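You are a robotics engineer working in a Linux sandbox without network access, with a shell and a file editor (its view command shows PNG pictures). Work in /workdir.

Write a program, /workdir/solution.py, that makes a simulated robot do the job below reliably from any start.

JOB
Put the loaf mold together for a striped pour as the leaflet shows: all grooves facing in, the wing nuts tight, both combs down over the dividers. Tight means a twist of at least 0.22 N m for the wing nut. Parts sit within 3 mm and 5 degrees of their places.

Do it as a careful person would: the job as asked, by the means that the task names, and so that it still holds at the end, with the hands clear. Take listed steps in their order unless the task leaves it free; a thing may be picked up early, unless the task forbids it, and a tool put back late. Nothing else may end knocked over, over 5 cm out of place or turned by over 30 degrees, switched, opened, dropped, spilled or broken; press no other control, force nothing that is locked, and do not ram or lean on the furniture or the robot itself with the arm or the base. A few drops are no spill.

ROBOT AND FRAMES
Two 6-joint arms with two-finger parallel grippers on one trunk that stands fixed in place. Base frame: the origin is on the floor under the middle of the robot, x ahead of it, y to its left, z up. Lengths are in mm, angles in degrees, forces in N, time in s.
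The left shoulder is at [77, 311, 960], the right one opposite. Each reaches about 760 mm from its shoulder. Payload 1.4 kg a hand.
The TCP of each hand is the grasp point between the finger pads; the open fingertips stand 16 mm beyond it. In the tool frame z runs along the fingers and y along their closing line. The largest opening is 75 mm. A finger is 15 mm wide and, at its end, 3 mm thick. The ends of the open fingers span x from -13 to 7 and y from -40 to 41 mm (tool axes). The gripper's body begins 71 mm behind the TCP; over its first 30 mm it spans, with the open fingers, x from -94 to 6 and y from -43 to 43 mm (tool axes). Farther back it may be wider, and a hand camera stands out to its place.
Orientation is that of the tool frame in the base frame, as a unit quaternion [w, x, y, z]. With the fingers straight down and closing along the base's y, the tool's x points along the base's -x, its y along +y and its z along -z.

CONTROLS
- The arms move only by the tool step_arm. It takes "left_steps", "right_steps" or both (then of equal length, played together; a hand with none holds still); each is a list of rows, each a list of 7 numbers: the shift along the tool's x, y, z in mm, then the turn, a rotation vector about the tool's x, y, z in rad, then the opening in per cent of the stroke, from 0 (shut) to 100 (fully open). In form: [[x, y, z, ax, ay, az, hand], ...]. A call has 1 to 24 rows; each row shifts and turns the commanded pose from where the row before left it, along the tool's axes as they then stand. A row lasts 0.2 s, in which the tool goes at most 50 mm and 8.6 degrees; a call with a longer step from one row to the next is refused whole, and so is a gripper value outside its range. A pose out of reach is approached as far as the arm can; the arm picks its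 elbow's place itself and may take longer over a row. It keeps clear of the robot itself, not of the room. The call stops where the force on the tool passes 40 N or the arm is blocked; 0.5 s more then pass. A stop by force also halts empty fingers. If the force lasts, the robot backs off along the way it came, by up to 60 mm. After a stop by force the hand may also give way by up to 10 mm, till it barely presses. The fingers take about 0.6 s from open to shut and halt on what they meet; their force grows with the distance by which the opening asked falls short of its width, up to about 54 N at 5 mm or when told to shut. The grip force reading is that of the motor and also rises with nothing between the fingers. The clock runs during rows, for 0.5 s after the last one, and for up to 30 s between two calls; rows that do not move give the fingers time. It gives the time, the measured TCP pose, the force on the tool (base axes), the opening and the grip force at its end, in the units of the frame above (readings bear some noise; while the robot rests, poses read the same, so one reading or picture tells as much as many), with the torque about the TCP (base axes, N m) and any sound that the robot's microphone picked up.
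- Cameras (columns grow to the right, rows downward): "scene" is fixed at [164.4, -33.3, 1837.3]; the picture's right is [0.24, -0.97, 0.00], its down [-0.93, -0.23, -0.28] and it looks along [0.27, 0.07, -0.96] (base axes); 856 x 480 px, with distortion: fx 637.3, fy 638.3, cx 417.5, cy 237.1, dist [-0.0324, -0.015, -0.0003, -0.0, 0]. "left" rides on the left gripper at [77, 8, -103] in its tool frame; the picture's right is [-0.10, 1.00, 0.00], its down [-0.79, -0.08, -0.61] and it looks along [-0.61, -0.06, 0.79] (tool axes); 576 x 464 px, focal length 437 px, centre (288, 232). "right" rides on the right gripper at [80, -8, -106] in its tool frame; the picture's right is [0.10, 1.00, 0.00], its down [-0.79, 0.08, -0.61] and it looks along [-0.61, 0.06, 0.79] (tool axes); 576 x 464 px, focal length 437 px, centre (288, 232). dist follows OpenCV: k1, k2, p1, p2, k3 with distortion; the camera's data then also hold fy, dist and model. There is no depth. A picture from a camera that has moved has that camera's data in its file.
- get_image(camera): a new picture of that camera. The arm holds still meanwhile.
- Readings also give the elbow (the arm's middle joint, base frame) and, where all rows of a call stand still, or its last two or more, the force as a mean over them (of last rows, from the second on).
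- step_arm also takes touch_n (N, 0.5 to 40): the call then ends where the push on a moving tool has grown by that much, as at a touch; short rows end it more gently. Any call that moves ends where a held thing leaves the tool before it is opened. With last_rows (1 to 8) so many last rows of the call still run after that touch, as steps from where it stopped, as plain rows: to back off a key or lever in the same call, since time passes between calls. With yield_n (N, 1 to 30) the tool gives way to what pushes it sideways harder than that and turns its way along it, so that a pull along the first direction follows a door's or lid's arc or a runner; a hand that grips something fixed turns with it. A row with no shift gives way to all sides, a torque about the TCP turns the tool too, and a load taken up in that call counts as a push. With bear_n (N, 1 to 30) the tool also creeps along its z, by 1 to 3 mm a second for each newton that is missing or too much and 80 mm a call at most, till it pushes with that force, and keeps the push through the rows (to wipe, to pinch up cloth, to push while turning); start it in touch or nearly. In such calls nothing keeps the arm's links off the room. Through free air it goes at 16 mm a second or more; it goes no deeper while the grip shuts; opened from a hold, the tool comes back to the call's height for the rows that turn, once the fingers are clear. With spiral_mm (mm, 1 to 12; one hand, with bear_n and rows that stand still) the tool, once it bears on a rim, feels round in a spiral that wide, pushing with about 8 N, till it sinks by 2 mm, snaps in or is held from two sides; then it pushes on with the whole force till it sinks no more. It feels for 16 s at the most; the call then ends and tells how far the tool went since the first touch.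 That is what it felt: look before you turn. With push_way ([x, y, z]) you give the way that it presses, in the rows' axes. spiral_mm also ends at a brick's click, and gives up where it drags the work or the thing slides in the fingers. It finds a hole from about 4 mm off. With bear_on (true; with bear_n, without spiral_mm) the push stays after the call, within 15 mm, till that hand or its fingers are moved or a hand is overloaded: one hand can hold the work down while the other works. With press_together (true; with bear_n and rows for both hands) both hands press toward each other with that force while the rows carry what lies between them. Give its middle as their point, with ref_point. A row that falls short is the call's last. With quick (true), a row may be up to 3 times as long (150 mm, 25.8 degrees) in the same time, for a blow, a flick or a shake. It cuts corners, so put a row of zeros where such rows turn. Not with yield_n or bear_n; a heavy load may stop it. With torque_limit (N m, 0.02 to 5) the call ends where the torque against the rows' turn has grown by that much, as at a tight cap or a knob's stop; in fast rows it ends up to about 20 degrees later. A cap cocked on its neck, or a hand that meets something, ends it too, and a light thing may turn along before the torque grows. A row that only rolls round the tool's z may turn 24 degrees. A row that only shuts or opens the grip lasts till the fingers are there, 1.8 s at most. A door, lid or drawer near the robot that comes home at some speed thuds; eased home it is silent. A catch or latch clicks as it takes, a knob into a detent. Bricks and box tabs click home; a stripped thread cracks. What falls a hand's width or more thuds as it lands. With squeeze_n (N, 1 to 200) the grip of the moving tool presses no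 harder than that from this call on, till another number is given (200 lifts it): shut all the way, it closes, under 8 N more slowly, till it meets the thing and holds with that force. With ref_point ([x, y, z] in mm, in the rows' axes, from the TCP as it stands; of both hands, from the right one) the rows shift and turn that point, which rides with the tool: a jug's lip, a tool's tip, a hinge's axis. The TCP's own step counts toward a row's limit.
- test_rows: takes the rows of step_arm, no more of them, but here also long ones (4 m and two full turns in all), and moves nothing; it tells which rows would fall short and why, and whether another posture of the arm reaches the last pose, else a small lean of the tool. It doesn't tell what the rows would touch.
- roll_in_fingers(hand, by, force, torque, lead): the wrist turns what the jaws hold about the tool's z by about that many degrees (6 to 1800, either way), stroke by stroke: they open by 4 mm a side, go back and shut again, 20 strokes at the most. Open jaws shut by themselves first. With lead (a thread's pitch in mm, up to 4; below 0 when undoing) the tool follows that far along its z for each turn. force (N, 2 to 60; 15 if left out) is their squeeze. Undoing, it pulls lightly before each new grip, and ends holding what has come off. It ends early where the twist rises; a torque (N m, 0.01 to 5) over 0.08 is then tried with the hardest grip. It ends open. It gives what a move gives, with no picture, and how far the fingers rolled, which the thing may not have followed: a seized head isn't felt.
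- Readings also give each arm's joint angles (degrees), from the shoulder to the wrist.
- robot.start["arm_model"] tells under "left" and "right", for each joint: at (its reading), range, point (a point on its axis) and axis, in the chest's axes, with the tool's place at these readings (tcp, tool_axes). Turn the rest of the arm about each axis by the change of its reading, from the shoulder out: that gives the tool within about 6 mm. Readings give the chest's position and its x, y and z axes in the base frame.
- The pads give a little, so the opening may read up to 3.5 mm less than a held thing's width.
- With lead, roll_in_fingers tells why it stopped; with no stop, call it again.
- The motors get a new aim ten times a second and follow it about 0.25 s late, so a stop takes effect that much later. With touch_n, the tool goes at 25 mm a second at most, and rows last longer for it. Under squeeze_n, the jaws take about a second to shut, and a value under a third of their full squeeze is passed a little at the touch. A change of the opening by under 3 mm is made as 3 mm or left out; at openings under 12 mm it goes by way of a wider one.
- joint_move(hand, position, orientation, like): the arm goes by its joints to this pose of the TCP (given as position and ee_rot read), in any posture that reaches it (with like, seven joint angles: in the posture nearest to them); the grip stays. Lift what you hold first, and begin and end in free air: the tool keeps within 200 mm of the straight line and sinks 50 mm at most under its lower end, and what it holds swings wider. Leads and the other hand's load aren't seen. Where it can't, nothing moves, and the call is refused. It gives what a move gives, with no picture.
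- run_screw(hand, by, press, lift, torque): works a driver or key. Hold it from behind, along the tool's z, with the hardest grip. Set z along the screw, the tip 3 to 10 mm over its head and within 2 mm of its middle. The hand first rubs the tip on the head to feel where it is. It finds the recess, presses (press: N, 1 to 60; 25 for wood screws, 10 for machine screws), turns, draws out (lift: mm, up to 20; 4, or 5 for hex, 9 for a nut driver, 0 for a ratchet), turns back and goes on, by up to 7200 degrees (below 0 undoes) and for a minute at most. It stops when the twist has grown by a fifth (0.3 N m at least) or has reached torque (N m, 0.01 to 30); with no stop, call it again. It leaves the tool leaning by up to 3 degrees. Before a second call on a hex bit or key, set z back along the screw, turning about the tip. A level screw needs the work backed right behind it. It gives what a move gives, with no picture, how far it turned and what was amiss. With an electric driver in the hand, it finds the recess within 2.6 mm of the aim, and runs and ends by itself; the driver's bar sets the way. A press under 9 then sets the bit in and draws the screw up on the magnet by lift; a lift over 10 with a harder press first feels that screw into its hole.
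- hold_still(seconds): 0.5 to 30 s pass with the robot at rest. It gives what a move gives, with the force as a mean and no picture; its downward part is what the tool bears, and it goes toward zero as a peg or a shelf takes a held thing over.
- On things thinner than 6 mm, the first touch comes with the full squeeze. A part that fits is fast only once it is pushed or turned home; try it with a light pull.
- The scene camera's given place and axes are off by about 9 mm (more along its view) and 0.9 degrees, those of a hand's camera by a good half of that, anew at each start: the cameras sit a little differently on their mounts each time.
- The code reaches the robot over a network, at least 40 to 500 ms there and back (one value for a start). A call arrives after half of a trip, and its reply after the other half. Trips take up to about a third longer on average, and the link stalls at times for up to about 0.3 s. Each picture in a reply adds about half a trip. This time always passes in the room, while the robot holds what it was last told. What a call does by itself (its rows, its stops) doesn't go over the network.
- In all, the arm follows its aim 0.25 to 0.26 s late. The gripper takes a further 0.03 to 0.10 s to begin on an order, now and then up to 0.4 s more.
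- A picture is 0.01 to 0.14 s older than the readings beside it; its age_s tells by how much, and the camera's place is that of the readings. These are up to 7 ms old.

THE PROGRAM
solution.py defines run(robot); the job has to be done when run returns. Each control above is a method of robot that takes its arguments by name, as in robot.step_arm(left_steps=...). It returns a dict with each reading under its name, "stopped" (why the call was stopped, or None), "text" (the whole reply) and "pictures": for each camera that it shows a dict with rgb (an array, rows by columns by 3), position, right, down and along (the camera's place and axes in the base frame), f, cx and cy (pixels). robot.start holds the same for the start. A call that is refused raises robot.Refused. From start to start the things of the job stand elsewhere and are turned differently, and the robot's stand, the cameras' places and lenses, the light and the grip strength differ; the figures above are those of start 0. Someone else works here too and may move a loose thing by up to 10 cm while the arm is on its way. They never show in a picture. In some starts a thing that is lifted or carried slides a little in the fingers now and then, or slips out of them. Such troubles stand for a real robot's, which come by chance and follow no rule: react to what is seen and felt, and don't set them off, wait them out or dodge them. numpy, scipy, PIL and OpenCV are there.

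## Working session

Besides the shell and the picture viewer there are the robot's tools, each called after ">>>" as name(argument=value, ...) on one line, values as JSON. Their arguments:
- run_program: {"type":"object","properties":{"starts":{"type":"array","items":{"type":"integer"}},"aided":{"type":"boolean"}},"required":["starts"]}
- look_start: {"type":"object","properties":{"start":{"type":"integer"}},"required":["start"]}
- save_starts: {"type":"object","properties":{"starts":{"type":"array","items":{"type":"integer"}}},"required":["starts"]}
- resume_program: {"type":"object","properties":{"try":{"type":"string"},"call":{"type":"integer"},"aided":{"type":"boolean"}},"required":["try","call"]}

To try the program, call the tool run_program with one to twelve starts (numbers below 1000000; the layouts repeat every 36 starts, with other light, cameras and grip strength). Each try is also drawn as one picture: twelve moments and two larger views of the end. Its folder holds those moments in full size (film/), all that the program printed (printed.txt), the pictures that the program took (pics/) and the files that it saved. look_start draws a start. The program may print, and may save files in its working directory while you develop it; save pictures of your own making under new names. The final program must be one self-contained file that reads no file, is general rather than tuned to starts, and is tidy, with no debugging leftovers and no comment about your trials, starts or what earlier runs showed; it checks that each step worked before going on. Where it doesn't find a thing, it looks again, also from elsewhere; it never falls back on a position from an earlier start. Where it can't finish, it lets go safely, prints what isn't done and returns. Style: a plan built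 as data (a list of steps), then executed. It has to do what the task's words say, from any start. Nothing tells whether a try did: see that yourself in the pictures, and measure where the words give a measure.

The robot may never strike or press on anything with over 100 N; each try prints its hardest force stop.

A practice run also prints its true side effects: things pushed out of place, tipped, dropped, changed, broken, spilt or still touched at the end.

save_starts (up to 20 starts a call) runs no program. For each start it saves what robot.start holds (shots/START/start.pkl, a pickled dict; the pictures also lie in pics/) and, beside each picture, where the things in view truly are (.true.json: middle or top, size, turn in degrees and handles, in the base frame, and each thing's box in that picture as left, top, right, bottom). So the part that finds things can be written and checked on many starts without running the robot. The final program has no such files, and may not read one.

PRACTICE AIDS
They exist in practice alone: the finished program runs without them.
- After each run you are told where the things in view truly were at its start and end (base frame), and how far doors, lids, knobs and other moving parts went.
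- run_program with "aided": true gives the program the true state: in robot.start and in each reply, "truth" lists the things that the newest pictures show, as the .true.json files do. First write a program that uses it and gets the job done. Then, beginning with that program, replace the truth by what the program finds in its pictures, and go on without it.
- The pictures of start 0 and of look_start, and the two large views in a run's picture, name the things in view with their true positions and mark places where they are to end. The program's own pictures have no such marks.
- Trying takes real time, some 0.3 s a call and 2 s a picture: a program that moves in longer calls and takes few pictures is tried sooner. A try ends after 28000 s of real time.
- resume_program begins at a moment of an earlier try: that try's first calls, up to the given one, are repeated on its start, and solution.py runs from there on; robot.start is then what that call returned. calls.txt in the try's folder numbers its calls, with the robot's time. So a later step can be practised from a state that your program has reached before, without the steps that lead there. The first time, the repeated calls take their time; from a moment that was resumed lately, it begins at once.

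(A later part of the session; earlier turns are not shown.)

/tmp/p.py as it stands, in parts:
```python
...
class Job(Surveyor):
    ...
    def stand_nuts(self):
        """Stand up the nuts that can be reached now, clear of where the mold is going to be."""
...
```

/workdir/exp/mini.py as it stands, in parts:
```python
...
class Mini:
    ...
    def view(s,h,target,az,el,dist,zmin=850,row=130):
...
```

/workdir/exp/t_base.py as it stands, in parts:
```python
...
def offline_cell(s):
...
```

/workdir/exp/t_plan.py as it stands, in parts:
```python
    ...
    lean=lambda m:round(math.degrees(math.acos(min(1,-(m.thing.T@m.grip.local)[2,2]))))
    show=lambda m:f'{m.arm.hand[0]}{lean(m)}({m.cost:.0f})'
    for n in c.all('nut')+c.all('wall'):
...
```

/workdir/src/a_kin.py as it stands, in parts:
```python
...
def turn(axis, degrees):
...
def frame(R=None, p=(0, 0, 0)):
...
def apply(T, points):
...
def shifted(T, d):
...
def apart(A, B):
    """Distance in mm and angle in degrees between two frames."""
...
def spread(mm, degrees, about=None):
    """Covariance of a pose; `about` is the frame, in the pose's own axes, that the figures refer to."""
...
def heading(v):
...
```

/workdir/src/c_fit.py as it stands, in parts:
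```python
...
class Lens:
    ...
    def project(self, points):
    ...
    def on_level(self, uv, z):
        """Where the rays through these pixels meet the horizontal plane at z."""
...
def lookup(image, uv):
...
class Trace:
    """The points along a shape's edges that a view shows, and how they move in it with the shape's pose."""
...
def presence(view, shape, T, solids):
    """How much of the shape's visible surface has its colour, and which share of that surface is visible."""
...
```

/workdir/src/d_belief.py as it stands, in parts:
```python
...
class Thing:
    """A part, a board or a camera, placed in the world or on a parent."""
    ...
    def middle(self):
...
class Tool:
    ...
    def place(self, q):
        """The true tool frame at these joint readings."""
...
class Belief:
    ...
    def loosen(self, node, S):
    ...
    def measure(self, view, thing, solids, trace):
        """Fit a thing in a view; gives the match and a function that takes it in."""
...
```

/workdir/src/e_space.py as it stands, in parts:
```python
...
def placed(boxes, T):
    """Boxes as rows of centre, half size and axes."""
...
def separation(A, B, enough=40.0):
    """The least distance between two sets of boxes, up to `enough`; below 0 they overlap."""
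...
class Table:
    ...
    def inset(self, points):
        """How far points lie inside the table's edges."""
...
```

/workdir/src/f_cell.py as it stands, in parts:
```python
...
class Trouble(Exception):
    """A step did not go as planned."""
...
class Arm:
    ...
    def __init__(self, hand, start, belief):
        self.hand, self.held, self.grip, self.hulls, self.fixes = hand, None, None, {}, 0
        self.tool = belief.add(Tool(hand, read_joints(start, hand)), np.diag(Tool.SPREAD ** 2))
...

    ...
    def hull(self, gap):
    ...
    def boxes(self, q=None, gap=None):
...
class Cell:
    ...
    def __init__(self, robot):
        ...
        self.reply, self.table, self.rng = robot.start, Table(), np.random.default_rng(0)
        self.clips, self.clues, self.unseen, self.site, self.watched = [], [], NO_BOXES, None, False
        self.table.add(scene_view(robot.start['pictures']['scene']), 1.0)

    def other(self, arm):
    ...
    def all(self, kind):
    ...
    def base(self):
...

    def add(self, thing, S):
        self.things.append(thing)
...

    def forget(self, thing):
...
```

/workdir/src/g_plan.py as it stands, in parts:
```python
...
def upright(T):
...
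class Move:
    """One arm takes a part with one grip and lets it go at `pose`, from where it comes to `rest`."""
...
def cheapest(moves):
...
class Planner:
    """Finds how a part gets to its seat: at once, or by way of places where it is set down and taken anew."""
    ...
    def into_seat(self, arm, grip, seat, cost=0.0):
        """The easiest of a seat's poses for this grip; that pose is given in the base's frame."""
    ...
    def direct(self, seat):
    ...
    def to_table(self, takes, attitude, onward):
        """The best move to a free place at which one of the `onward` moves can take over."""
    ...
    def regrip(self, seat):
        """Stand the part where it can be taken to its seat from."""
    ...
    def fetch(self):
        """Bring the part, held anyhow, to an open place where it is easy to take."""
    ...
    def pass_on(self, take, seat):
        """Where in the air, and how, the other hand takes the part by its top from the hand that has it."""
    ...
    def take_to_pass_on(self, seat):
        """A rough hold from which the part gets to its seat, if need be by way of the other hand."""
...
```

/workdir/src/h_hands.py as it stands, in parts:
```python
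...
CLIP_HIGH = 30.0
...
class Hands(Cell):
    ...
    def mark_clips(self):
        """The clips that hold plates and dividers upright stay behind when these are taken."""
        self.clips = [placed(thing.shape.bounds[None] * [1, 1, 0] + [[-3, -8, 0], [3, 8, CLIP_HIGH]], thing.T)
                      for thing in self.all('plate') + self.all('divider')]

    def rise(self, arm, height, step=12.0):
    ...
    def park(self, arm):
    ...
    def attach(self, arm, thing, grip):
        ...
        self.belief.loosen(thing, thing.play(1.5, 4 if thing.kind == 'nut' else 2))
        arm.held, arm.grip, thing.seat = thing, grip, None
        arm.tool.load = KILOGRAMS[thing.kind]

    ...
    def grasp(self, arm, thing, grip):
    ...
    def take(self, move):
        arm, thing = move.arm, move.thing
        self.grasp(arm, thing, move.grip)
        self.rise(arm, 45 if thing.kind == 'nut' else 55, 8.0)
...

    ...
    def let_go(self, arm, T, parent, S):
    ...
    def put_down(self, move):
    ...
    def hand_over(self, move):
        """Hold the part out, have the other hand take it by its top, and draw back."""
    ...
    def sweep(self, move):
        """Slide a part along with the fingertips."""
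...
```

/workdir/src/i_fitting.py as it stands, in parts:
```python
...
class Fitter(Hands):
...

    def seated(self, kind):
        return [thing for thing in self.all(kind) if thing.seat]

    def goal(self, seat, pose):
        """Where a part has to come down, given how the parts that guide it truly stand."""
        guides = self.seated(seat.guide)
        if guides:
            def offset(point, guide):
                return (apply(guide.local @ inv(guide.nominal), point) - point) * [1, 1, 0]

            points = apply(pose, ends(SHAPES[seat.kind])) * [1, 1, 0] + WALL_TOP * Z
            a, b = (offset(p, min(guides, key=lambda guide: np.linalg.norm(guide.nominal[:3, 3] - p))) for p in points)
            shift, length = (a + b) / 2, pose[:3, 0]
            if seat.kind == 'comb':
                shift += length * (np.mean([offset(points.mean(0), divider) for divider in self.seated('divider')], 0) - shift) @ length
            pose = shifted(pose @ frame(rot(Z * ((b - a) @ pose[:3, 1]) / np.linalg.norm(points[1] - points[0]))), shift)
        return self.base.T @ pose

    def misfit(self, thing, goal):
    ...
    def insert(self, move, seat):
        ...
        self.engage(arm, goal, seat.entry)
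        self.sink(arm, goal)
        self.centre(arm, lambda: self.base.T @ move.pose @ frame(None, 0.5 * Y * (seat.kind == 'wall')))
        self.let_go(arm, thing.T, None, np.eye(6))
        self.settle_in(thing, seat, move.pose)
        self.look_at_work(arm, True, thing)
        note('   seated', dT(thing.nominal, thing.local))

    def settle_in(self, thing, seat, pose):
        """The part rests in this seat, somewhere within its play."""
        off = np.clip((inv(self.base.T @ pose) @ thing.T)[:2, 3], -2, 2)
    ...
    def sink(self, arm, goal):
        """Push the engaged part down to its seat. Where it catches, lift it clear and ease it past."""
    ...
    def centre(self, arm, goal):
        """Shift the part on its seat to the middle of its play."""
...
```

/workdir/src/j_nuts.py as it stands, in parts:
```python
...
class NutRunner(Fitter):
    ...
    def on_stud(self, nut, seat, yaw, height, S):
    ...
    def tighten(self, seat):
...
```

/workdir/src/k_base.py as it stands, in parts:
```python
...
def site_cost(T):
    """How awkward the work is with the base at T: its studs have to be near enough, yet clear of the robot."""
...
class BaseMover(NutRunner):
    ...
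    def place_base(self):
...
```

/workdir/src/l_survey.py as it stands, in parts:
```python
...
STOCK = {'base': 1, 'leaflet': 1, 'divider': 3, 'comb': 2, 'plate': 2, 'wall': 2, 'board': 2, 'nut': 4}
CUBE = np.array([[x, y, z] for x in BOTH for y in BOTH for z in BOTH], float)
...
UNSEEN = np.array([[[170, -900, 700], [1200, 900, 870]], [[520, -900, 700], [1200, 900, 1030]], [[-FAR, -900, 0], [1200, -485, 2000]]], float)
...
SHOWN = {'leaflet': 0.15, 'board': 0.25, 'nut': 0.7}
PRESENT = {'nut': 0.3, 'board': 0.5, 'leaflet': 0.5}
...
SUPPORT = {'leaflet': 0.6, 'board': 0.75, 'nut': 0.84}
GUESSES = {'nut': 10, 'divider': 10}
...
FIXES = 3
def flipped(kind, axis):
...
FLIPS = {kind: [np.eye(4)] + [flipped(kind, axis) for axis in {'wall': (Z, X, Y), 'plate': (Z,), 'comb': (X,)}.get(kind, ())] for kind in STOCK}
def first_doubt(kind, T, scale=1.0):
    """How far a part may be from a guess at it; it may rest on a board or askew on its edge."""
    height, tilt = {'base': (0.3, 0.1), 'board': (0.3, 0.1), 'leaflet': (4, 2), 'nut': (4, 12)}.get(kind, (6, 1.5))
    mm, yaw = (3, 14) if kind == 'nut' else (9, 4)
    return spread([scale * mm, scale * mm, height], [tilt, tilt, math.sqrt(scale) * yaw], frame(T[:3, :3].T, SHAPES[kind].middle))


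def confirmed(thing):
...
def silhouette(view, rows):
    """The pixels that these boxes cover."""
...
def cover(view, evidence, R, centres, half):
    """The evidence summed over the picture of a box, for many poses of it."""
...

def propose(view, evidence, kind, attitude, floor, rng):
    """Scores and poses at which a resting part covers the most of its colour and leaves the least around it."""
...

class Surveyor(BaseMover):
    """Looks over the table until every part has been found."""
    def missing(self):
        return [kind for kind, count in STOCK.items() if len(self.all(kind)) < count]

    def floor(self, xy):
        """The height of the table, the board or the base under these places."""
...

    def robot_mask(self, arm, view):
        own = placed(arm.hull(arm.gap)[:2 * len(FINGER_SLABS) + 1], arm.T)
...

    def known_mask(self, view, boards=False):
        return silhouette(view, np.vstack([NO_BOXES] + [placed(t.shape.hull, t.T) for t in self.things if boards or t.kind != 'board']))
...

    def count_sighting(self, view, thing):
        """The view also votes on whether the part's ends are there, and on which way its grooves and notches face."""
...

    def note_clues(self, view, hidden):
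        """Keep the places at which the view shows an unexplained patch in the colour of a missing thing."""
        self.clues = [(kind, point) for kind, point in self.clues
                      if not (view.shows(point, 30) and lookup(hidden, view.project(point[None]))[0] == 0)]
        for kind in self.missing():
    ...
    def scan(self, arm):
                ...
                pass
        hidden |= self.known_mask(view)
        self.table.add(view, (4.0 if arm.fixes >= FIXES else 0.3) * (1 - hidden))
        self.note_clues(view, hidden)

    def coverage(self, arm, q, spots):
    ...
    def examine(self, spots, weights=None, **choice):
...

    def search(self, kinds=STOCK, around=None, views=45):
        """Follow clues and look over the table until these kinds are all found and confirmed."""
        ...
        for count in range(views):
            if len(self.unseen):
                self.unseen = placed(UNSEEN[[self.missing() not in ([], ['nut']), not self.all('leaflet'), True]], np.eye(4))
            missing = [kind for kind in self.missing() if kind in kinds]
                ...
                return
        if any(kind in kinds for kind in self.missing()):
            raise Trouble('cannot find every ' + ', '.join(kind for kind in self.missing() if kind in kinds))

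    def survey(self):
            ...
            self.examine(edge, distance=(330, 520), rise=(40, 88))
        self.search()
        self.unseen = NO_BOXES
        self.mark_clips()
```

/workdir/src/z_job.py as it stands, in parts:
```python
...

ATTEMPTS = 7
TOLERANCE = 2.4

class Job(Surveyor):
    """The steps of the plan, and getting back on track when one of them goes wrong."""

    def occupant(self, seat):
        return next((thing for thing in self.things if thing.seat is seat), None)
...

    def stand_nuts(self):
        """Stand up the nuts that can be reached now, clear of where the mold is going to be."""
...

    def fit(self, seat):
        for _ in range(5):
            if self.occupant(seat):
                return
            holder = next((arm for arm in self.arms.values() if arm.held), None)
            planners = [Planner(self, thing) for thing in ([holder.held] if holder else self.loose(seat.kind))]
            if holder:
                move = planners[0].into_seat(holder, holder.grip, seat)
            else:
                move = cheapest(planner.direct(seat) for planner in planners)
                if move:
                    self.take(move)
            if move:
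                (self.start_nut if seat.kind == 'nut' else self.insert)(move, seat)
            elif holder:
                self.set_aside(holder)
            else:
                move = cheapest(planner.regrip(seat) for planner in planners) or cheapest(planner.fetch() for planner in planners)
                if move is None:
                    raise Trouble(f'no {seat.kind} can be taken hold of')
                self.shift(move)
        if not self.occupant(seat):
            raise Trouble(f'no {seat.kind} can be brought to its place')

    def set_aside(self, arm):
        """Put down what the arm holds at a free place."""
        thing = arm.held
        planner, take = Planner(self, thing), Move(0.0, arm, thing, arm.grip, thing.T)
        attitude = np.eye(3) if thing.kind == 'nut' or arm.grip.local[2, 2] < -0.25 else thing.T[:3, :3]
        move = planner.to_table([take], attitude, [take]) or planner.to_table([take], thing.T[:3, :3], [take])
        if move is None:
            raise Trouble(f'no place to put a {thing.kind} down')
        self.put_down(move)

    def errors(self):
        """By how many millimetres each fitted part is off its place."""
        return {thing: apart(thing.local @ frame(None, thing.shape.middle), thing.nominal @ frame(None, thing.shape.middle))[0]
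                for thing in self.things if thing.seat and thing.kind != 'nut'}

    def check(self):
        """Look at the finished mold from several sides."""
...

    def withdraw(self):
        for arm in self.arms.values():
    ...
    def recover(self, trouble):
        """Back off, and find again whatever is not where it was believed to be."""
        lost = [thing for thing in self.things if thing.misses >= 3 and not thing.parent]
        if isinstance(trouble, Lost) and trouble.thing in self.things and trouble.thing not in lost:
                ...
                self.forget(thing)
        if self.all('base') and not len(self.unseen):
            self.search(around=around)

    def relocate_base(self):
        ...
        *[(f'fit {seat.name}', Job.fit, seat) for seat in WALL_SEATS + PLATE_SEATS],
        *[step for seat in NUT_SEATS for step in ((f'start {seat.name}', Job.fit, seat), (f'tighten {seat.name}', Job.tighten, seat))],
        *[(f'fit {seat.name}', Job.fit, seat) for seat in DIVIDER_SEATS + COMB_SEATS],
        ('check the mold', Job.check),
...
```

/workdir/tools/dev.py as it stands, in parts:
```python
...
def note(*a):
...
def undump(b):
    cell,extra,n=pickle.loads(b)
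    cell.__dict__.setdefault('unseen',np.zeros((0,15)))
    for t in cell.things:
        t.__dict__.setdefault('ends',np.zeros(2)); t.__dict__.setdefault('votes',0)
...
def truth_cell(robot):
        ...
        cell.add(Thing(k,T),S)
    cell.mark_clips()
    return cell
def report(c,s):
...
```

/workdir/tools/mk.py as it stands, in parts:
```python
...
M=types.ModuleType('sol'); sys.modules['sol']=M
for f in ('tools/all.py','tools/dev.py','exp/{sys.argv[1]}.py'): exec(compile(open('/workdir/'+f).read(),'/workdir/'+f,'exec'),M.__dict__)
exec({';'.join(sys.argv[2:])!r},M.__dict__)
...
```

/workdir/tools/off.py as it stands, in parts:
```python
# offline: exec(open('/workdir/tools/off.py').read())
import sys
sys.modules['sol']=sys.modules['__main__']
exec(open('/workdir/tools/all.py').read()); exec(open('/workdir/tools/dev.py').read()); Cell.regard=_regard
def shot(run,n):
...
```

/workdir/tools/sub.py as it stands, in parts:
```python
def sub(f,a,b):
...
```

```bash
cd /workdir; python - <<'E'
import sys; sys.path.insert(0,'tools')
from sub import sub
l='src/l_survey.py'
sub(l,'''    mm, yaw = (3, 14) if kind == 'nut' else (9, 4)
''','''    mm, yaw = (3, 14) if kind == 'nut' else (9, 4)
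    if kind in FITTED and np.abs(T[2, 1:3]).max() < 0.99:
        height, tilt = 8, max(tilt, 6)
''')
sub(l,"CUBE = ","FITTED = {seat.kind for seat in SEATS}\nCUBE = ")
s=open(l).read()
a=s.index('def propose('); b=s.index('class Surveyor')
s=s[:a]+'''def propose(view, evidence, kind, attitude, floor, rng, levels=(0,), tumbled=False):
    """Scores and poses at which a part covers the most of its colour and leaves the least around it.

    A candidate is a row of x, y, yaw, two tilts and a lift off the floor; the last three are 0 unless it has tumbled."""
    box = SHAPES[kind].boxes[0] if kind == 'base' else SHAPES[kind].bounds
    half, v, u = (box[1] - box[0]) / 2, *np.nonzero(evidence[::2, ::2] > 0.5)
    if len(u) < 12:
        return []
    rim = np.minimum(half[0] / 4, 12 * X + 6 * (np.abs(attitude[2]) < 0.9 + tumbled))
    free = np.array([half[0], half[0], 1.2, 2.0 * tumbled, 1.2 * tumbled, half[0] * tumbled])

    def poses(x):
        R = (Rotation.from_euler('z', x[:, 2:3]) * Rotation.from_rotvec(x[:, 3:] * [1, 1, 0])).as_matrix() @ attitude
        return R, np.column_stack([x[:, :2], floor(x[:, :2]) + np.abs(R[:, 2]) @ half + np.maximum(x[:, 5], 0)])

    def score(x):
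        return 2 * cover(view, evidence, *poses(x), half) - cover(view, evidence, *poses(x), half + rim)

    pick, x = rng.integers(len(u), size=4000), rng.normal(0, 0.4, (4000, 6)) * free
    x[:, 2] = rng.uniform(0, math.pi, 4000)
    R = poses(x)[0]
    inside = np.einsum('nij,nj->ni', R, rng.uniform(-0.8, 0.8, (4000, 3)) * half)
    heights = TABLE + rng.choice(levels, 4000) + np.abs(R[:, 2]) @ half + np.maximum(x[:, 5], 0) + inside[:, 2]
    x[:, :2] = (view.on_level(2 * np.column_stack([u, v])[pick], heights[:, None]) - inside)[:, :2]
    rounds = [(300, 0.16), (200, 0.1), (120, 0.06), (80, 0.04), (50, 0.025), (30, 0.015)]
    for keep, size in sorted(rounds * (3 if tumbled else 1), reverse=True) + [(GUESSES.get(kind, 4) + 4 * tumbled, 0)]:
        scores = score(x)
        order = np.argsort(-scores)
        cells = np.floor(x[order, :5] / [0.3 * half[0], 0.3 * half[0], 0.3, 0.3, 0.3])
        order = order[np.sort(np.unique(cells, axis=0, return_index=True)[1])][:keep]
        x, scores = x[order], scores[order]
        if size:
            steps = rng.normal(size=(12, len(x), 6)) * free * size * rng.uniform(0.2, 1, (12, len(x), 1))
            x = np.vstack([x, *(x + steps)])
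    return [(s, frame(R, centre - R @ box.mean(0))) for s, R, centre in zip(scores, *poses(x)) if s > 0]


def on_table(xy):
    return np.full(len(xy), TABLE)


'''+s[b:]
a=s.index('    def floor(self'); b=s.index('    def robot_mask')
s=s[:a]+s[b:]
a=s.index('    def known_mask'); b=s.index('    def count_sighting')
s=s[:a]+'''    def mask_of(self, view, things):
        return silhouette(view, np.vstack([NO_BOXES] + [placed(thing.shape.hull, thing.T) for thing in things]))

    def evidence(self, view, hidden, kind):
        """Per pixel, how much speaks for an unknown thing of this kind, and how much against."""
        share, colour = view.share, SHAPES[kind].colour
        ground = share['wood'] + (0 if kind == 'board' else share['blue'])
        own = 1 - ground if kind == 'nut' else share['metal' if colour == 'white' else colour]
        neutral = colour in ('white', 'metal')
        known = [thing for thing in self.things if thing.kind == kind or (thing.kind != 'board' and (neutral or not self.surveyed))]
        taken = hidden | cv2.dilate(self.mask_of(view, known), np.ones((5, 5)))
        if neutral:
            v, u = np.mgrid[:view.size[1], :view.size[0]]
            taken |= self.table.inset(view.on_level(np.stack([u, v], -1), TABLE)) < 0
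        evidence = (own - ground * (0.5 if kind == 'nut' else 1)) * (1 - taken)
        return np.float32(evidence + (self.specks(view) * (1 - hidden) if kind == 'nut' and self.surveyed else 0))

    def specks(self, view):
        """On the white of the mold a nut shows only as a small dark patch."""
        grey, size = view.smooth.mean(-1) + 8, int(14 * view.f[0] / np.linalg.norm(view.T[:3, 3] - self.base.middle)) | 1
        dark = 1 - grey / cv2.morphologyEx(grey, cv2.MORPH_CLOSE, np.ones((size, size)))
        white = self.mask_of(view, [self.base, *self.seated('wall')])
        others = self.mask_of(view, [thing for thing in self.things if thing.shape.colour not in ('white', 'blue')])
        others |= silhouette(view, placed(self.base.shape.hull[1:], self.base.T))
        return (np.clip(dark / 0.25, 0, 1.1) - 0.1) * white * (1 - cv2.dilate(others, np.ones((5, 5))))

    def plausible(self, view, thing, found, solids):
        """The fit pins the thing down, covers its colour, and leaves it clear of everything that it does not fit into."""
        kind, shape, T = thing.kind, thing.shape, found.T
        doubt = np.linalg.inv(found.information + np.linalg.inv(first_doubt(kind, T)))
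        others = [placed(t.shape.hull[:1], t.T) for t in self.things if t is not thing and (t.kind == 'board') == (kind == 'board')]
        colour, shown = presence(view, shape, T, solids)
        over_seat = self.seat_under(kind, T)[0]
        return (found.support > SUPPORT.get(kind, 0.8) and found.surprise < 60 and np.trace(doubt[:3, :3]) < 40
                and shown > (0.12 if over_seat else SHOWN.get(kind, 0.3 if self.surveyed else 0.5)) and colour > PRESENT.get(kind, 0.65)
                and (over_seat or separation(placed(shape.hull[:1], T), np.vstack([NO_BOXES] + others)) > -4))

    def open_seats(self, kind):
        return [seat for seat in SEATS if seat.kind == kind and self.surveyed and not self.occupant(seat)]

    def seat_under(self, kind, T):
        """The open seat that a part at T stands in line with, that seat's pose, and the part's height above it."""
        for seat in self.open_seats(kind):
            for pose in seat.poses:
                off = inv(self.base.T @ pose) @ T
                if np.linalg.norm(off[:2, 3]) < 4 and -THREAD - 2 < off[2, 3] < seat.entry + 2 and apart(off, np.eye(4))[1] < (12 if kind == 'nut' else 5):
                    return seat, pose, off[2, 3]
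        return None, None, math.inf

    def adopt(self, thing):
        """A part that has dropped into an open seat stays there."""
        seat, pose, height = self.seat_under(thing.kind, thing.T)
        if height < 3 and thing.kind == 'nut':
            self.on_stud(thing, seat, heading(thing.T[:3, 0]), min(height, -0.5), spread([0.15, 0.15, 1], [0.3, 0.3, 10]))
        elif height < 3:
            self.settle_in(thing, seat, pose)

    def guesses(self, view, evidence, kind):
        """Poses worth fitting. A part that has gone missing may also be in a seat, on the mold, or lean on something."""
        fallen = self.surveyed and kind in FITTED
        floor, levels = self.floor if kind in FITTED else on_table, (0, BASE_THICK, WALL_TOP) if fallen else (0,)
        guesses = [guess for attitude in attitudes(kind) for guess in propose(view, evidence, kind, attitude, floor, self.rng, levels)]
        if fallen:
            guesses += propose(view, evidence, kind, turn(X, 90), floor if kind == 'nut' else on_table, self.rng, levels, True)
        guesses = [T for score, T in guesses if score > 0.3 * max(s for s, _ in guesses)]
        flips = FLIPS[kind] + [flipped(kind, X)] * (kind == 'nut')
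        seats = [shifted(self.base.T @ pose, height * Z) for seat in self.open_seats(kind) for pose in seat.poses[:12:2]
                 for height in ((-1, -6) if kind == 'nut' else range(0, int(seat.entry), 14))]
        return seats + [T @ flip for T in guesses for flip in flips if not upright(T) or upright(T @ flip)]

    def detect(self, view, hidden, kind):
        """Add one more thing of this kind if the view shows one."""
        shape, solids, guesses = SHAPES[kind], self.solids(), self.guesses(view, self.evidence(view, hidden, kind), kind)
        thing, fits = self.add(Thing(kind, np.eye(4)), np.eye(6)), []
        for pose in guesses:
            colour, shown = presence(view, shape, pose, solids)
            if shown < (0.1 if self.surveyed and kind != 'nut' else SHOWN.get(kind, 0.4)) or colour < 0.15:
                continue
            self.belief.put(thing, pose, None, first_doubt(kind, pose))
            trace = Trace(view, shape, pose, solids)
            if trace.seen > 18:
                found = self.belief.measure(view, thing, solids, trace)[0]
                if found.seen > 18 and self.plausible(view, thing, found, solids):
                    fits.append((pose, found))
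        if not fits:
            self.forget(thing)
            return False
        pose, found = max(fits, key=lambda fit: fit[1].seen * (fit[1].support - 0.6))
        self.belief.put(thing, pose, None, first_doubt(kind, pose, 15))
        self.belief.measure(view, thing, solids, Trace(view, shape, found.T, solids))[1]()
        self.count_sighting(view, thing)
        note('   found', kind, thing.middle, round(heading(thing.T[:3, 0])), round(thing.T[2, 2], 2), round(found.support, 2), round(found.seen), round(found.surprise))
        return True

'''+s[b:]
open(l,'w').write(s)
sub(l,"        hidden |= self.known_mask(view)\n        self.table.add(view, (4.0 if arm.fixes >= FIXES else 0.3) * (1 - hidden))\n        self.note_clues(view, hidden)\n",
"""        for thing in self.things:
            if not thing.parent and thing.sightings >= 2:
                self.adopt(thing)
        covered = hidden | self.mask_of(view, [thing for thing in self.things if thing.kind != 'board'])
        self.table.add(view, (4.0 if arm.fixes >= FIXES else 0.3) * (1 - covered))
        self.note_clues(view, hidden, covered)
""")
sub(l,'''    def note_clues(self, view, hidden):''','''    def note_clues(self, view, hidden, covered):''')
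sub(l,"lookup(hidden, view.project(point[None]))[0] == 0)]","lookup(covered, view.project(point[None]))[0] == 0)]")
sub(l,"            if len(self.unseen):\n","            if not self.surveyed:\n")
sub(l,'''        self.unseen = NO_BOXES
        self.mark_clips()''','''        self.unseen, self.surveyed = NO_BOXES, True
        self.mark_clips()''')
f='src/f_cell.py'
sub(f,"        self.clips, self.clues, self.unseen, self.site, self.watched = [], [], NO_BOXES, None, False\n",
      "        self.clips, self.clues, self.unseen, self.site, self.watched, self.surveyed = [], [], NO_BOXES, None, False, False\n")
sub(f,'''    def add(self, thing, S):''','''    def seated(self, kind):
        return [thing for thing in self.all(kind) if thing.seat]

    def loose(self, kind):
        return [thing for thing in self.all(kind) if not thing.parent]

    def occupant(self, seat):
        return next((thing for thing in self.things if thing.seat is seat), None)

    def floor(self, xy):
        """The height of the table, a board, the base or a fitted wall under these places."""
        z = np.full(len(xy), TABLE + BOARD_THICK / 2 * (len(self.all('board')) < 2))
        for slab in self.all('board') + self.all('base') + self.seated('wall'):
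            x, y, height = slab.shape.hull[0, 1]
            z[(np.abs((xy - slab.T[:2, 3]) @ slab.T[:2, :2]) < [x, y]).all(1)] = TABLE + height + BASE_THICK * bool(slab.seat)
        return z

    def add(self, thing, S):''')
sub('src/i_fitting.py','''    def seated(self, kind):
        return [thing for thing in self.all(kind) if thing.seat]

''','')
sub('src/i_fitting.py','''        self.sink(arm, goal)
        self.centre(arm, lambda: self.base.T @ move.pose @ frame(None, 0.5 * Y * (seat.kind == 'wall')))
        self.let_go(arm, thing.T, None, np.eye(6))
        self.settle_in(thing, seat, move.pose)
''','''        self.sink(arm, goal)
        self.leave_in(arm, seat, move.pose)

    def leave_in(self, arm, seat, pose):
        thing = arm.held
        self.centre(arm, lambda: self.base.T @ pose @ frame(None, 0.5 * Y * (seat.kind == 'wall')))
        self.let_go(arm, thing.T, None, np.eye(6))
        self.settle_in(thing, seat, pose)
''')
sub('src/i_fitting.py',"        arm, thing = move.arm, move.thing\n        note('INSERT'","        arm = move.arm\n        note('INSERT'")
sub('src/h_hands.py','''        self.clips = [placed(thing.shape.bounds[None] * [1, 1, 0] + [[-3, -8, 0], [3, 8, CLIP_HIGH]], thing.T)
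                      for thing in self.all('plate') + self.all('divider')]
''','''        for thing in self.loose('plate') + self.loose('divider'):
            clip = placed(thing.shape.bounds[None] * [1, 1, 0] + [[-3, -8, 0], [3, 8, CLIP_HIGH]], thing.T)
            if thing.T[2, 2] > 0.98 and thing.T[2, 3] < TABLE + 16 and all(np.linalg.norm((clip - other)[0, :3]) > 8 for other in self.clips):
                self.clips.append(clip)
''')
z='src/z_job.py'
s=open(z).read()
a=s.index('    def occupant('); b=s.index('    def stand_nuts')
s=s[:a]+s[b:]
a=s.index('    def fit(self'); b=s.index('    def withdraw')
s=s[:a]+'''    def fit(self, seat):
        """Get a part into this seat, by as many moves as it takes."""
        for _ in range(8):
            if self.occupant(seat):
                return self.true_up(self.occupant(seat))
            holder = next((arm for arm in self.arms.values() if arm.held), None)
            if holder:
                self.pass_along(holder, seat)
            else:
                self.pick_for(seat)
        raise Trouble(f'no {seat.kind} can be brought to its place')

    def pick_for(self, seat):
        """Take a part that can go to the seat, or else bring one to where it can be taken better."""
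        planners = [Planner(self, thing) for thing in self.loose(seat.kind)]
        stands, slab = seat.kind != 'divider', seat.kind != 'nut'
        for plans, action in (((planner.direct(seat) for planner in planners), self.take),
                              ((planner.regrip(seat) for planner in planners if stands), self.shift),
                              ((planner.take_to_pass_on(seat) for planner in planners if slab), self.take),
                              ((planner.fetch() for planner in planners if stands), self.shift),
                              ((planner.sweep() for planner in planners), self.sweep)):
            move = cheapest(plans)
            if move:
                return action(move)
        raise Trouble(f'no {seat.kind} can be taken hold of')

    def pass_along(self, arm, seat):
        """Bring the held part to the seat, or to the other hand, or back to the table."""
        thing = arm.held
        planner, take = Planner(self, thing), Move(0.0, arm, thing, arm.hold, thing.T)
        tired = thing.kind == 'nut' and arm.tries >= 2
        move = not tired and planner.into_seat(arm, arm.hold, seat)
        arm.tries += 1
        thing.failures += arm.tries > 1
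        if move:
            return (self.start_nut if thing.kind == 'nut' else self.insert)(move, seat)
        move = thing.kind != 'nut' and planner.pass_on(take, seat)
        return self.hand_over(move) if move else self.set_aside(arm)

    def set_aside(self, arm):
        """Put down what the arm holds at a free place."""
        thing = arm.held
        planner, take = Planner(self, thing), Move(0.0, arm, thing, arm.hold, thing.T)
        attitudes = [np.eye(3)] * (thing.kind != 'divider' and take.grip.steepness > 0.25) + [turn(X, 90), turn(X, -90)]
        move = next(filter(None, (planner.to_table([take], attitude, [take]) for attitude in attitudes)), None)
        if move is None:
            raise Trouble(f'no place to put a {thing.kind} down')
        self.put_down(move)

    def error(self, thing):
        """By how many millimetres a fitted part is off its place."""
        return float(np.linalg.norm(apply(thing.local, thing.shape.middle) - apply(thing.nominal, thing.shape.middle)))

    def true_up(self, thing):
        """Take a fitted part again and centre it, if it sits near the end of what is allowed."""
        for _ in range(0 if thing.kind == 'nut' else 2):
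            move = self.error(thing) > 0.75 * TOLERANCE and cheapest(Planner(self, thing).takes)
            if move:
                seat, pose, self.watched = thing.seat, thing.nominal, False
                self.grasp(move.arm, thing, move.grip)
                self.leave_in(move.arm, seat, pose)

    def fasten(self, seat):
        self.fit(seat)
        self.tighten(seat)

    def check(self):
        """Look at the finished mold from several sides."""
        parts = [thing for thing in self.things if thing.seat and thing.kind != 'nut']
        for thing in parts:
            self.belief.loosen(thing, spread(0.7, 0.3))
        for arm in list(self.arms.values()) * 2:
            self.park(self.other(arm))
            self.examine(apply(self.base.T, MOLD[0, 1] * (CUBE * [1, 1, 0] + Z)), arms=[arm], distance=(250, 380), rise=(45, 88))
        note('ERRORS', {t.seat.name: round(self.error(t), 1) for t in parts})
        for thing in parts:
            if self.error(thing) > TOLERANCE:
                print(f'Not done: {thing.seat.name} is {self.error(thing):.1f} mm off its place.')

'''+s[b:]
s=s.replace("ATTEMPTS = 7\nTOLERANCE = 2.4","ATTEMPTS = 10\nTOLERANCE = 3.0")
s=s.replace("""        *[step for seat in NUT_SEATS for step in ((f'start {seat.name}', Job.fit, seat), (f'tighten {seat.name}', Job.tighten, seat))],
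""","""        *[step for seat in NUT_SEATS for step in ((f'start {seat.name}', Job.fit, seat), (f'tighten {seat.name}', Job.fasten, seat))],
""")
s=s.replace("if thing.misses >= 3 and not thing.parent]","if thing.misses >= 3 and (not thing.parent or thing.kind == 'nut' and not thing.held)]")
s=s.replace("""        if self.all('base') and not len(self.unseen):
            self.search(around=around)
""","""        if self.surveyed:
            self.search(around=around)
            self.mark_clips()
""")
open(z,'w').write(s)
sub(f,"self.hand, self.held, self.grip, self.hulls, self.fixes = hand, None, None, {}, 0","self.hand, self.held, self.grip, self.hulls, self.fixes, self.tries = hand, None, None, {}, 0, 0")
sub('src/h_hands.py',"arm.held, arm.grip, thing.seat = thing, grip, None","arm.held, arm.grip, arm.tries, thing.seat = thing, grip, 0, None")
sub('tools/dev.py',"    cell.__dict__.setdefault('unseen',np.zeros((0,15)))\n","""    cell.__dict__.setdefault('unseen',np.zeros((0,15))); cell.__dict__.setdefault('surveyed',not len(cell.unseen))
    for a in cell.arms.values(): a.__dict__.setdefault('tries',0); a.__dict__.setdefault('squeeze',20)
""")
sub('tools/dev.py',"    cell.mark_clips()\n    return cell","    cell.mark_clips(); cell.surveyed=True\n    return cell")
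E
cat exp/t_base.py | head -30; cat exp/t_det.py; tools/n 28_41 0 175 120 | grep -i "leaflet\|board\|REPORT" | grep -v "votes\|cover" | head -40
```

```text
exec(open('/workdir/tools/off.py').read()); exec(open('/workdir/tools/top.py').read())
def offline_cell(s):
    class R: start=pickle.load(open(f'/workdir/shots/{s}/start.pkl','rb'))
    c=TOP()(R)
    for t in all_truth(s): c.add(Thing(*truth_pose(t)),spread(1,1))
    if len(c.all('board'))==1:
        b=c.all('board')[0].T; c.add(Thing('board',shifted(b,Y*590*-np.sign(b[1,3]))),spread(1,1))
    B=min(c.all('board'),key=lambda t:t.T[1,3]).T
    c.table.near=round((B[0,3]-201-180)/50)*50+180; c.table.right=round((B[1,3]-330+490)/50)*50-490
    c.mark_clips()
    return c
if __name__=='__main__':
  for s in eval(sys.argv[1]):
    c=offline_cell(s); t0=time.time(); out=[]
    for k in range(5):
        site,way=c.choose_site()
        if apart(site,c.base.T)[0]==0: break
        out.append(f'site{site[:2,3].round()} {heading(site[:3,0]):.0f} way{[t.kind for t in way]}')
        for t in way: c.forget(t)
        try: tows,goal=c.choose_tows(site)
        except Trouble: out.append('FAIL'); break
        out.append(f'{[(t.roll,t.lean) for t in tows]} left{np.round(apart(goal,site))}'); c.base.local=goal
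    print(s,*out,f'cost {site_cost(c.base.T):.1f} over {-c.table.inset(apply(c.base.T,c.base.shape.corners)).min():.0f} {[(w and (w.arm.hand[0],w.lean,round(w.cost))) for w in map(c.swing,NUT_SEATS)]} {time.time()-t0:.0f}s',flush=True)
exec(open('/workdir/tools/off.py').read())
V=len(sys.argv)>3
def note(*a):
    if V and 'votes' not in a[0]: print(*a)
for s in eval(sys.argv[2]):
    run=f'{sys.argv[1]}_{s}'; ns=sorted(int(f[-8:-4]) for f in glob.glob(folder(run)+'/dbg/*.pkl')); t0=time.time(); ims=[]
    c=shot(run,ns[0])[0]; c.__class__=TOP(); c.table=Table(); c.table.add(scene_view(pickle.load(open(f'/workdir/shots/{s%36}/start.pkl','rb'))['pictures']['scene']),1.0); tb=[(c.table.near,c.table.right)]
    for k,n in enumerate(ns):
        raw,pic,hand=pickle.load(open(folder(run)+f'/dbg/{n:04d}.pkl','rb')); d=undump(raw)[0]
        for h,a in c.arms.items(): c.belief.follow(a.tool,d.arms[h].q); a.gap=d.arms[h].gap; a.casts=d.arms[h].casts
        arm=c.arms[hand]; c.picture=lambda a:View(pic,a.camera,np.median(a.casts,0))
        note('view',n); c.scan(arm)
        if V: ims.append(cv2.resize(overlay(c.picture(arm),c.things,[(gripper_shape(75),arm.T)]),None,fx=.6,fy=.6,interpolation=cv2.INTER_LINEAR))
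        if k in(2,8): tb.append((c.table.near,c.table.right))
        if not c.missing() and all(map(confirmed,c.things)): break
    print(s,k,report(c,s),np.array(tb).tolist(),'unsure',[(t.kind,t.sightings,t.ends.round().tolist()) for t in c.things if not confirmed(t)],c.missing(),f'{time.time()-t0:.0f}s',flush=True)
    if V: grid(ims[eval(sys.argv[3])],5)
[26] found leaflet [775.47 63.18 872.65] -88 0.89 0.66 72 12
[29] dropped leaflet [765.43 52.27 879.75]
[35] found board [ 484.1 -169.53 744.01] -2 1.0 0.98 126 9
[38] found board [487.6 447.79 744. ] 4 1.0 0.76 153 18
[38] examine leaflet [693.92 291.31 792. ]
[45] examine leaflet [692.63 295.32 792. ]
[51] examine leaflet [765.18 373.9 792. ]
[55] examine leaflet [744.59 218.59 792. ]
[57] examine leaflet [756.24 248.82 792. ]
[61] examine leaflet [726.43 112.36 792. ]
[63] examine leaflet [568.9 490.09 792. ]
[67] examine leaflet [568.9 490.09 792. ]
[69] examine leaflet [412.74 553.3 792. ]
[73] examine leaflet [412.74 553.3 792. ]
[75] examine leaflet [463.07 153.98 792. ]
[79] examine leaflet [713.36 189.59 792. ]
[82] examine leaflet [463.07 153.98 792. ]
[86] examine leaflet [715.89 61.75 792. ]
[88] examine leaflet [787.48 148.19 792. ]
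[99] examine leaflet [689.27 204.27 792. ]
[101] found leaflet [757.13 175.62 867.73] -89 0.94 0.78 117 12
[101] examine leaflet [757.13 175.62 869.73]
[103] dropped leaflet [759.29 176.88 865.11]
[105] examine leaflet [785.39 169.55 792. ]
[108] examine leaflet [799.37 218.79 792. ]
[114] examine leaflet [799.37 218.79 792. ]
[131] TROUBLE cannot find every leaflet
[131] RECOVER cannot find every leaflet []
[145] examine leaflet [748.05 137.7 792. ]
[147] examine leaflet [759.44 168.41 792. ]
[151] examine leaflet [749.71 211.85 792. ]
[153] examine leaflet [568.9 490.09 792. ]
[157] examine leaflet [715.34 268.81 792. ]
[159] examine leaflet [753.42 230.77 792. ]
[163] examine leaflet [705.22 278.17 792. ]
[165] examine leaflet [568.9 490.09 792. ]
[169] examine leaflet [722.75 323.81 792. ]
[171] found leaflet [769.92 180.86 878.75] -88 0.87 1.0 116 13
[171] examine leaflet [769.92 180.86 880.75]
[173] REPORT [off 8] +board[486. 448.] +leaflet[771. 183.] table 277.5,-497.5
```

```bash
cd /workdir; sed -i 's/self\.clips/self.fixtures/g' src/*.py; python - <<'E'
import sys; sys.path.insert(0,'tools')
from sub import sub
l='src/l_survey.py'
sub(l,'''        return [kind for kind, count in STOCK.items() if len(self.all(kind)) < count]
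''','''        return [kind for kind, count in STOCK.items() if len(self.all(kind)) < count and not (kind == 'leaflet' and self.surveyed)]
''')
sub(l,"                self.unseen = placed(UNSEEN[[self.missing() not in ([], ['nut']), not self.all('leaflet'), True]], np.eye(4))",
      "                self.unseen = placed(UNSEEN[[bool(set(self.missing()) - {'nut', 'leaflet'}), not self.all('leaflet'), True]], np.eye(4))")
sub(l,"def search(self, kinds=STOCK, around=None, views=45):","def search(self, kinds=FITTED | {'base', 'board'}, around=None, views=45):")
sub(l,'''        if any(kind in kinds for kind in self.missing()):
''','''        if any(kind in kinds and kind != 'leaflet' for kind in self.missing()):
''')
sub(l,'''        self.search()
        self.unseen, self.surveyed = NO_BOXES, True
''','''        self.search()
        self.search(['leaflet'], np.array([self.table.near + 480, self.base.T[1, 3], TABLE]), 9)
        leaflets = [placed(thing.shape.hull, thing.T) for thing in self.all('leaflet') if confirmed(thing)]
        self.fixtures += leaflets or [placed(UNSEEN[1:2], frame(None, (self.table.near - 140) * X))]
        self.unseen, self.surveyed = NO_BOXES, True
''')
sub('tools/dev.py',"    for a in cell.arms.values(): a.__dict__","    if 'clips' in cell.__dict__: cell.fixtures=cell.__dict__.pop('clips')\n    for a in cell.arms.values(): a.__dict__")
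E
cat > exp/t_full.py <<'E'
__name__='x'
exec(open('/workdir/exp/t_base.py').read())
lean=lambda m:round(math.degrees(math.acos(min(1,-(m.thing.T@m.grip.local)[2,2]))))
show=lambda m:f'{m.arm.hand[0]}{lean(m)}({m.cost:.0f})'
def note(*a): pass
def fake(c,out):
    def take(m):
        out.append(m.thing.kind[0]+show(m)); m.thing.local,m.thing.parent=inv(m.grip.local),m.arm.tool; m.arm.held,m.arm.grip,m.arm.tries=m.thing,m.grip,0
    def put(m): out[-1]+='>'; m.thing.local,m.thing.parent,m.arm.held=m.rest,None,None
    def seat(m,s): out[-1]+='!'; m.thing.local=m.thing.nominal=m.pose; m.thing.parent,m.thing.seat,m.arm.held=c.base,s,None
    def over(m): out[-1]+=f'H({m.cost:.0f})'; c.other(m.arm).held=None; m.thing.local,m.thing.parent=inv(m.grip.local),m.arm.tool; m.arm.held,m.arm.grip,m.arm.tries=m.thing,m.grip,0
    def sweep(m): out.append(f'SWEEP{m.thing.middle[:2].round()}{(m.rest-m.thing.T)[:2,3].round()}'+show(m)); m.thing.local=m.rest
    c.take,c.put_down,c.insert,c.start_nut,c.hand_over,c.sweep=take,put,seat,seat,over,sweep
    c.tow=lambda site:setattr(c.base,'local',site)
if len(sys.argv)>1 and sys.argv[0].endswith('t_full.py'):
  for s in eval(sys.argv[1]):
    c=offline_cell(s); c.surveyed=True; out=[]; t0=time.time(); fake(c,out)
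    c.stand_nuts(); out.append("|"); c.place_base(); out.append("|"); c.stand_nuts(); out.append("|")
    for seat in SEATS:
        if not c.loose(seat.kind): out.append('?'); continue
        try: c.fit(seat)
        except Trouble as e:
            out.append(f'FAIL {e} {[t.middle.round() for t in c.loose(seat.kind)]}')
            for a in c.arms.values(): a.held=None
    print(s,c.base.T[:2,3].round(),f'{site_cost(c.base.T):.0f}',' '.join(out),f'{time.time()-t0:.0f}s',flush=True)
E
(python exp/t_full.py '[4,13,33,17]' > /tmp/o1 2>&1 &) ; python exp/t_full.py '[0,20,24,10]' 2>&1 | tail -20; sleep 20; cat /tmp/o1
```

```text
0 [360. 111.] 1 nr14(12)> nr0(11)> nr14(11)> nr36(14)> nr24(13)> nr24(13)> | | | wl12(4)! wl16(4)! pl12(3)! pl20(9)> pl4(3)! nr8(5)! nr28(6)! nr16(4)! FAIL no nut can be taken hold of [array([ 642., -183.,  748.])] dr28(5)! dr32(7)! dr24(6)! cr20(6)! cr32(7)! 16s
20 [360. -30.] 0 nr20(14)> nr0(14)> nr16(12)> nr32(14)> | | | wl20(5)! wl12(3)! pl36(6)! pl4(8)> pl8(3)! nr4(4)! nl12(4)! nr0(4)! SWEEP[ 223. -322.][ -1. -73.]r18(12) nr24(15)> nr24(16)> nr8(5)! dr12(3)! dr12(5)! dr8(5)! cr12(5)! cr16(5)! 18s
24 [370. 145.] 0 nr7(11)> nl32(14)> nr7(11)> nr16(13)> nr28(13)> | | | wl8(3)! wl12(4)! pl4(8)> pl8(4)! pl12(3)! nl8(4)! nr24(5)! nr8(12)> nl36(6)! SWEEP[225. 111.][ 11. -39.]r14(10) nl24(14)> nl4(4)! dl20(4)! dr32(6)! dl28(6)! cr4(12)> cl24(6)! cr28(7)! 22s
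10 [360.  31.] 0 nl16(13)> nr0(10)> nl16(13)> nl20(14)> nr20(13)> | | | wl12(3)! wl12(4)! pl4(8)> pl8(3)! pl20(4)! nl4(4)! nr4(4)! nl8(4)! nl4(5)! dr16(4)! dr16(5)! dr20(6)! cr20(6)! cr16(5)! 11s
4 [390.  33.] 3 nr29(18)> nr12(12)> nr21(12)> nr7(13)> nr28(13)> nr24(13)> nr44(14)> nr36(14)> | | | wl20(4)! wl49(6)H(8)! pl24(4)! pl28(10)> pl4(4)! nr4(4)! nr20(5)! nr4(4)! nr24(9)! dr24(4)! dr24(6)! dr24(6)! cr20(6)! cr24(6)! 25s
13 [370. -11.] 0 nr16(12)> nr35(15)> nr32(13)> nr24(14)> | | | wl35(2)H(25)H(20)H(25)H(21)H(25)H(21)H(24) FAIL no wall can be brought to its place [array([459., 467., 751.])] wl21(5)H(16)! pl4(9)> pl8(3)! pl32(5)! nr8(4)! nr4(4)! nr24(5)! ? dr16(4)! dr16(5)! dr16(5)! cr16(5)! cr16(5)! 34s
33 [400.  10.] 2 nr14(11)> nr7(11)> nr24(15)> nr20(13)> nr36(14)> | | | wl24(5)! wl42(7)H(7)! pl32(5)! pl28(10)> pl4(4)! nr4(4)! nr16(4)! nr20(5)! FAIL no nut can be taken hold of [array([ 657., -116.,  748.])] dr20(4)! dr24(6)! dr20(6)! cr20(6)! cr20(6)! 22s
```

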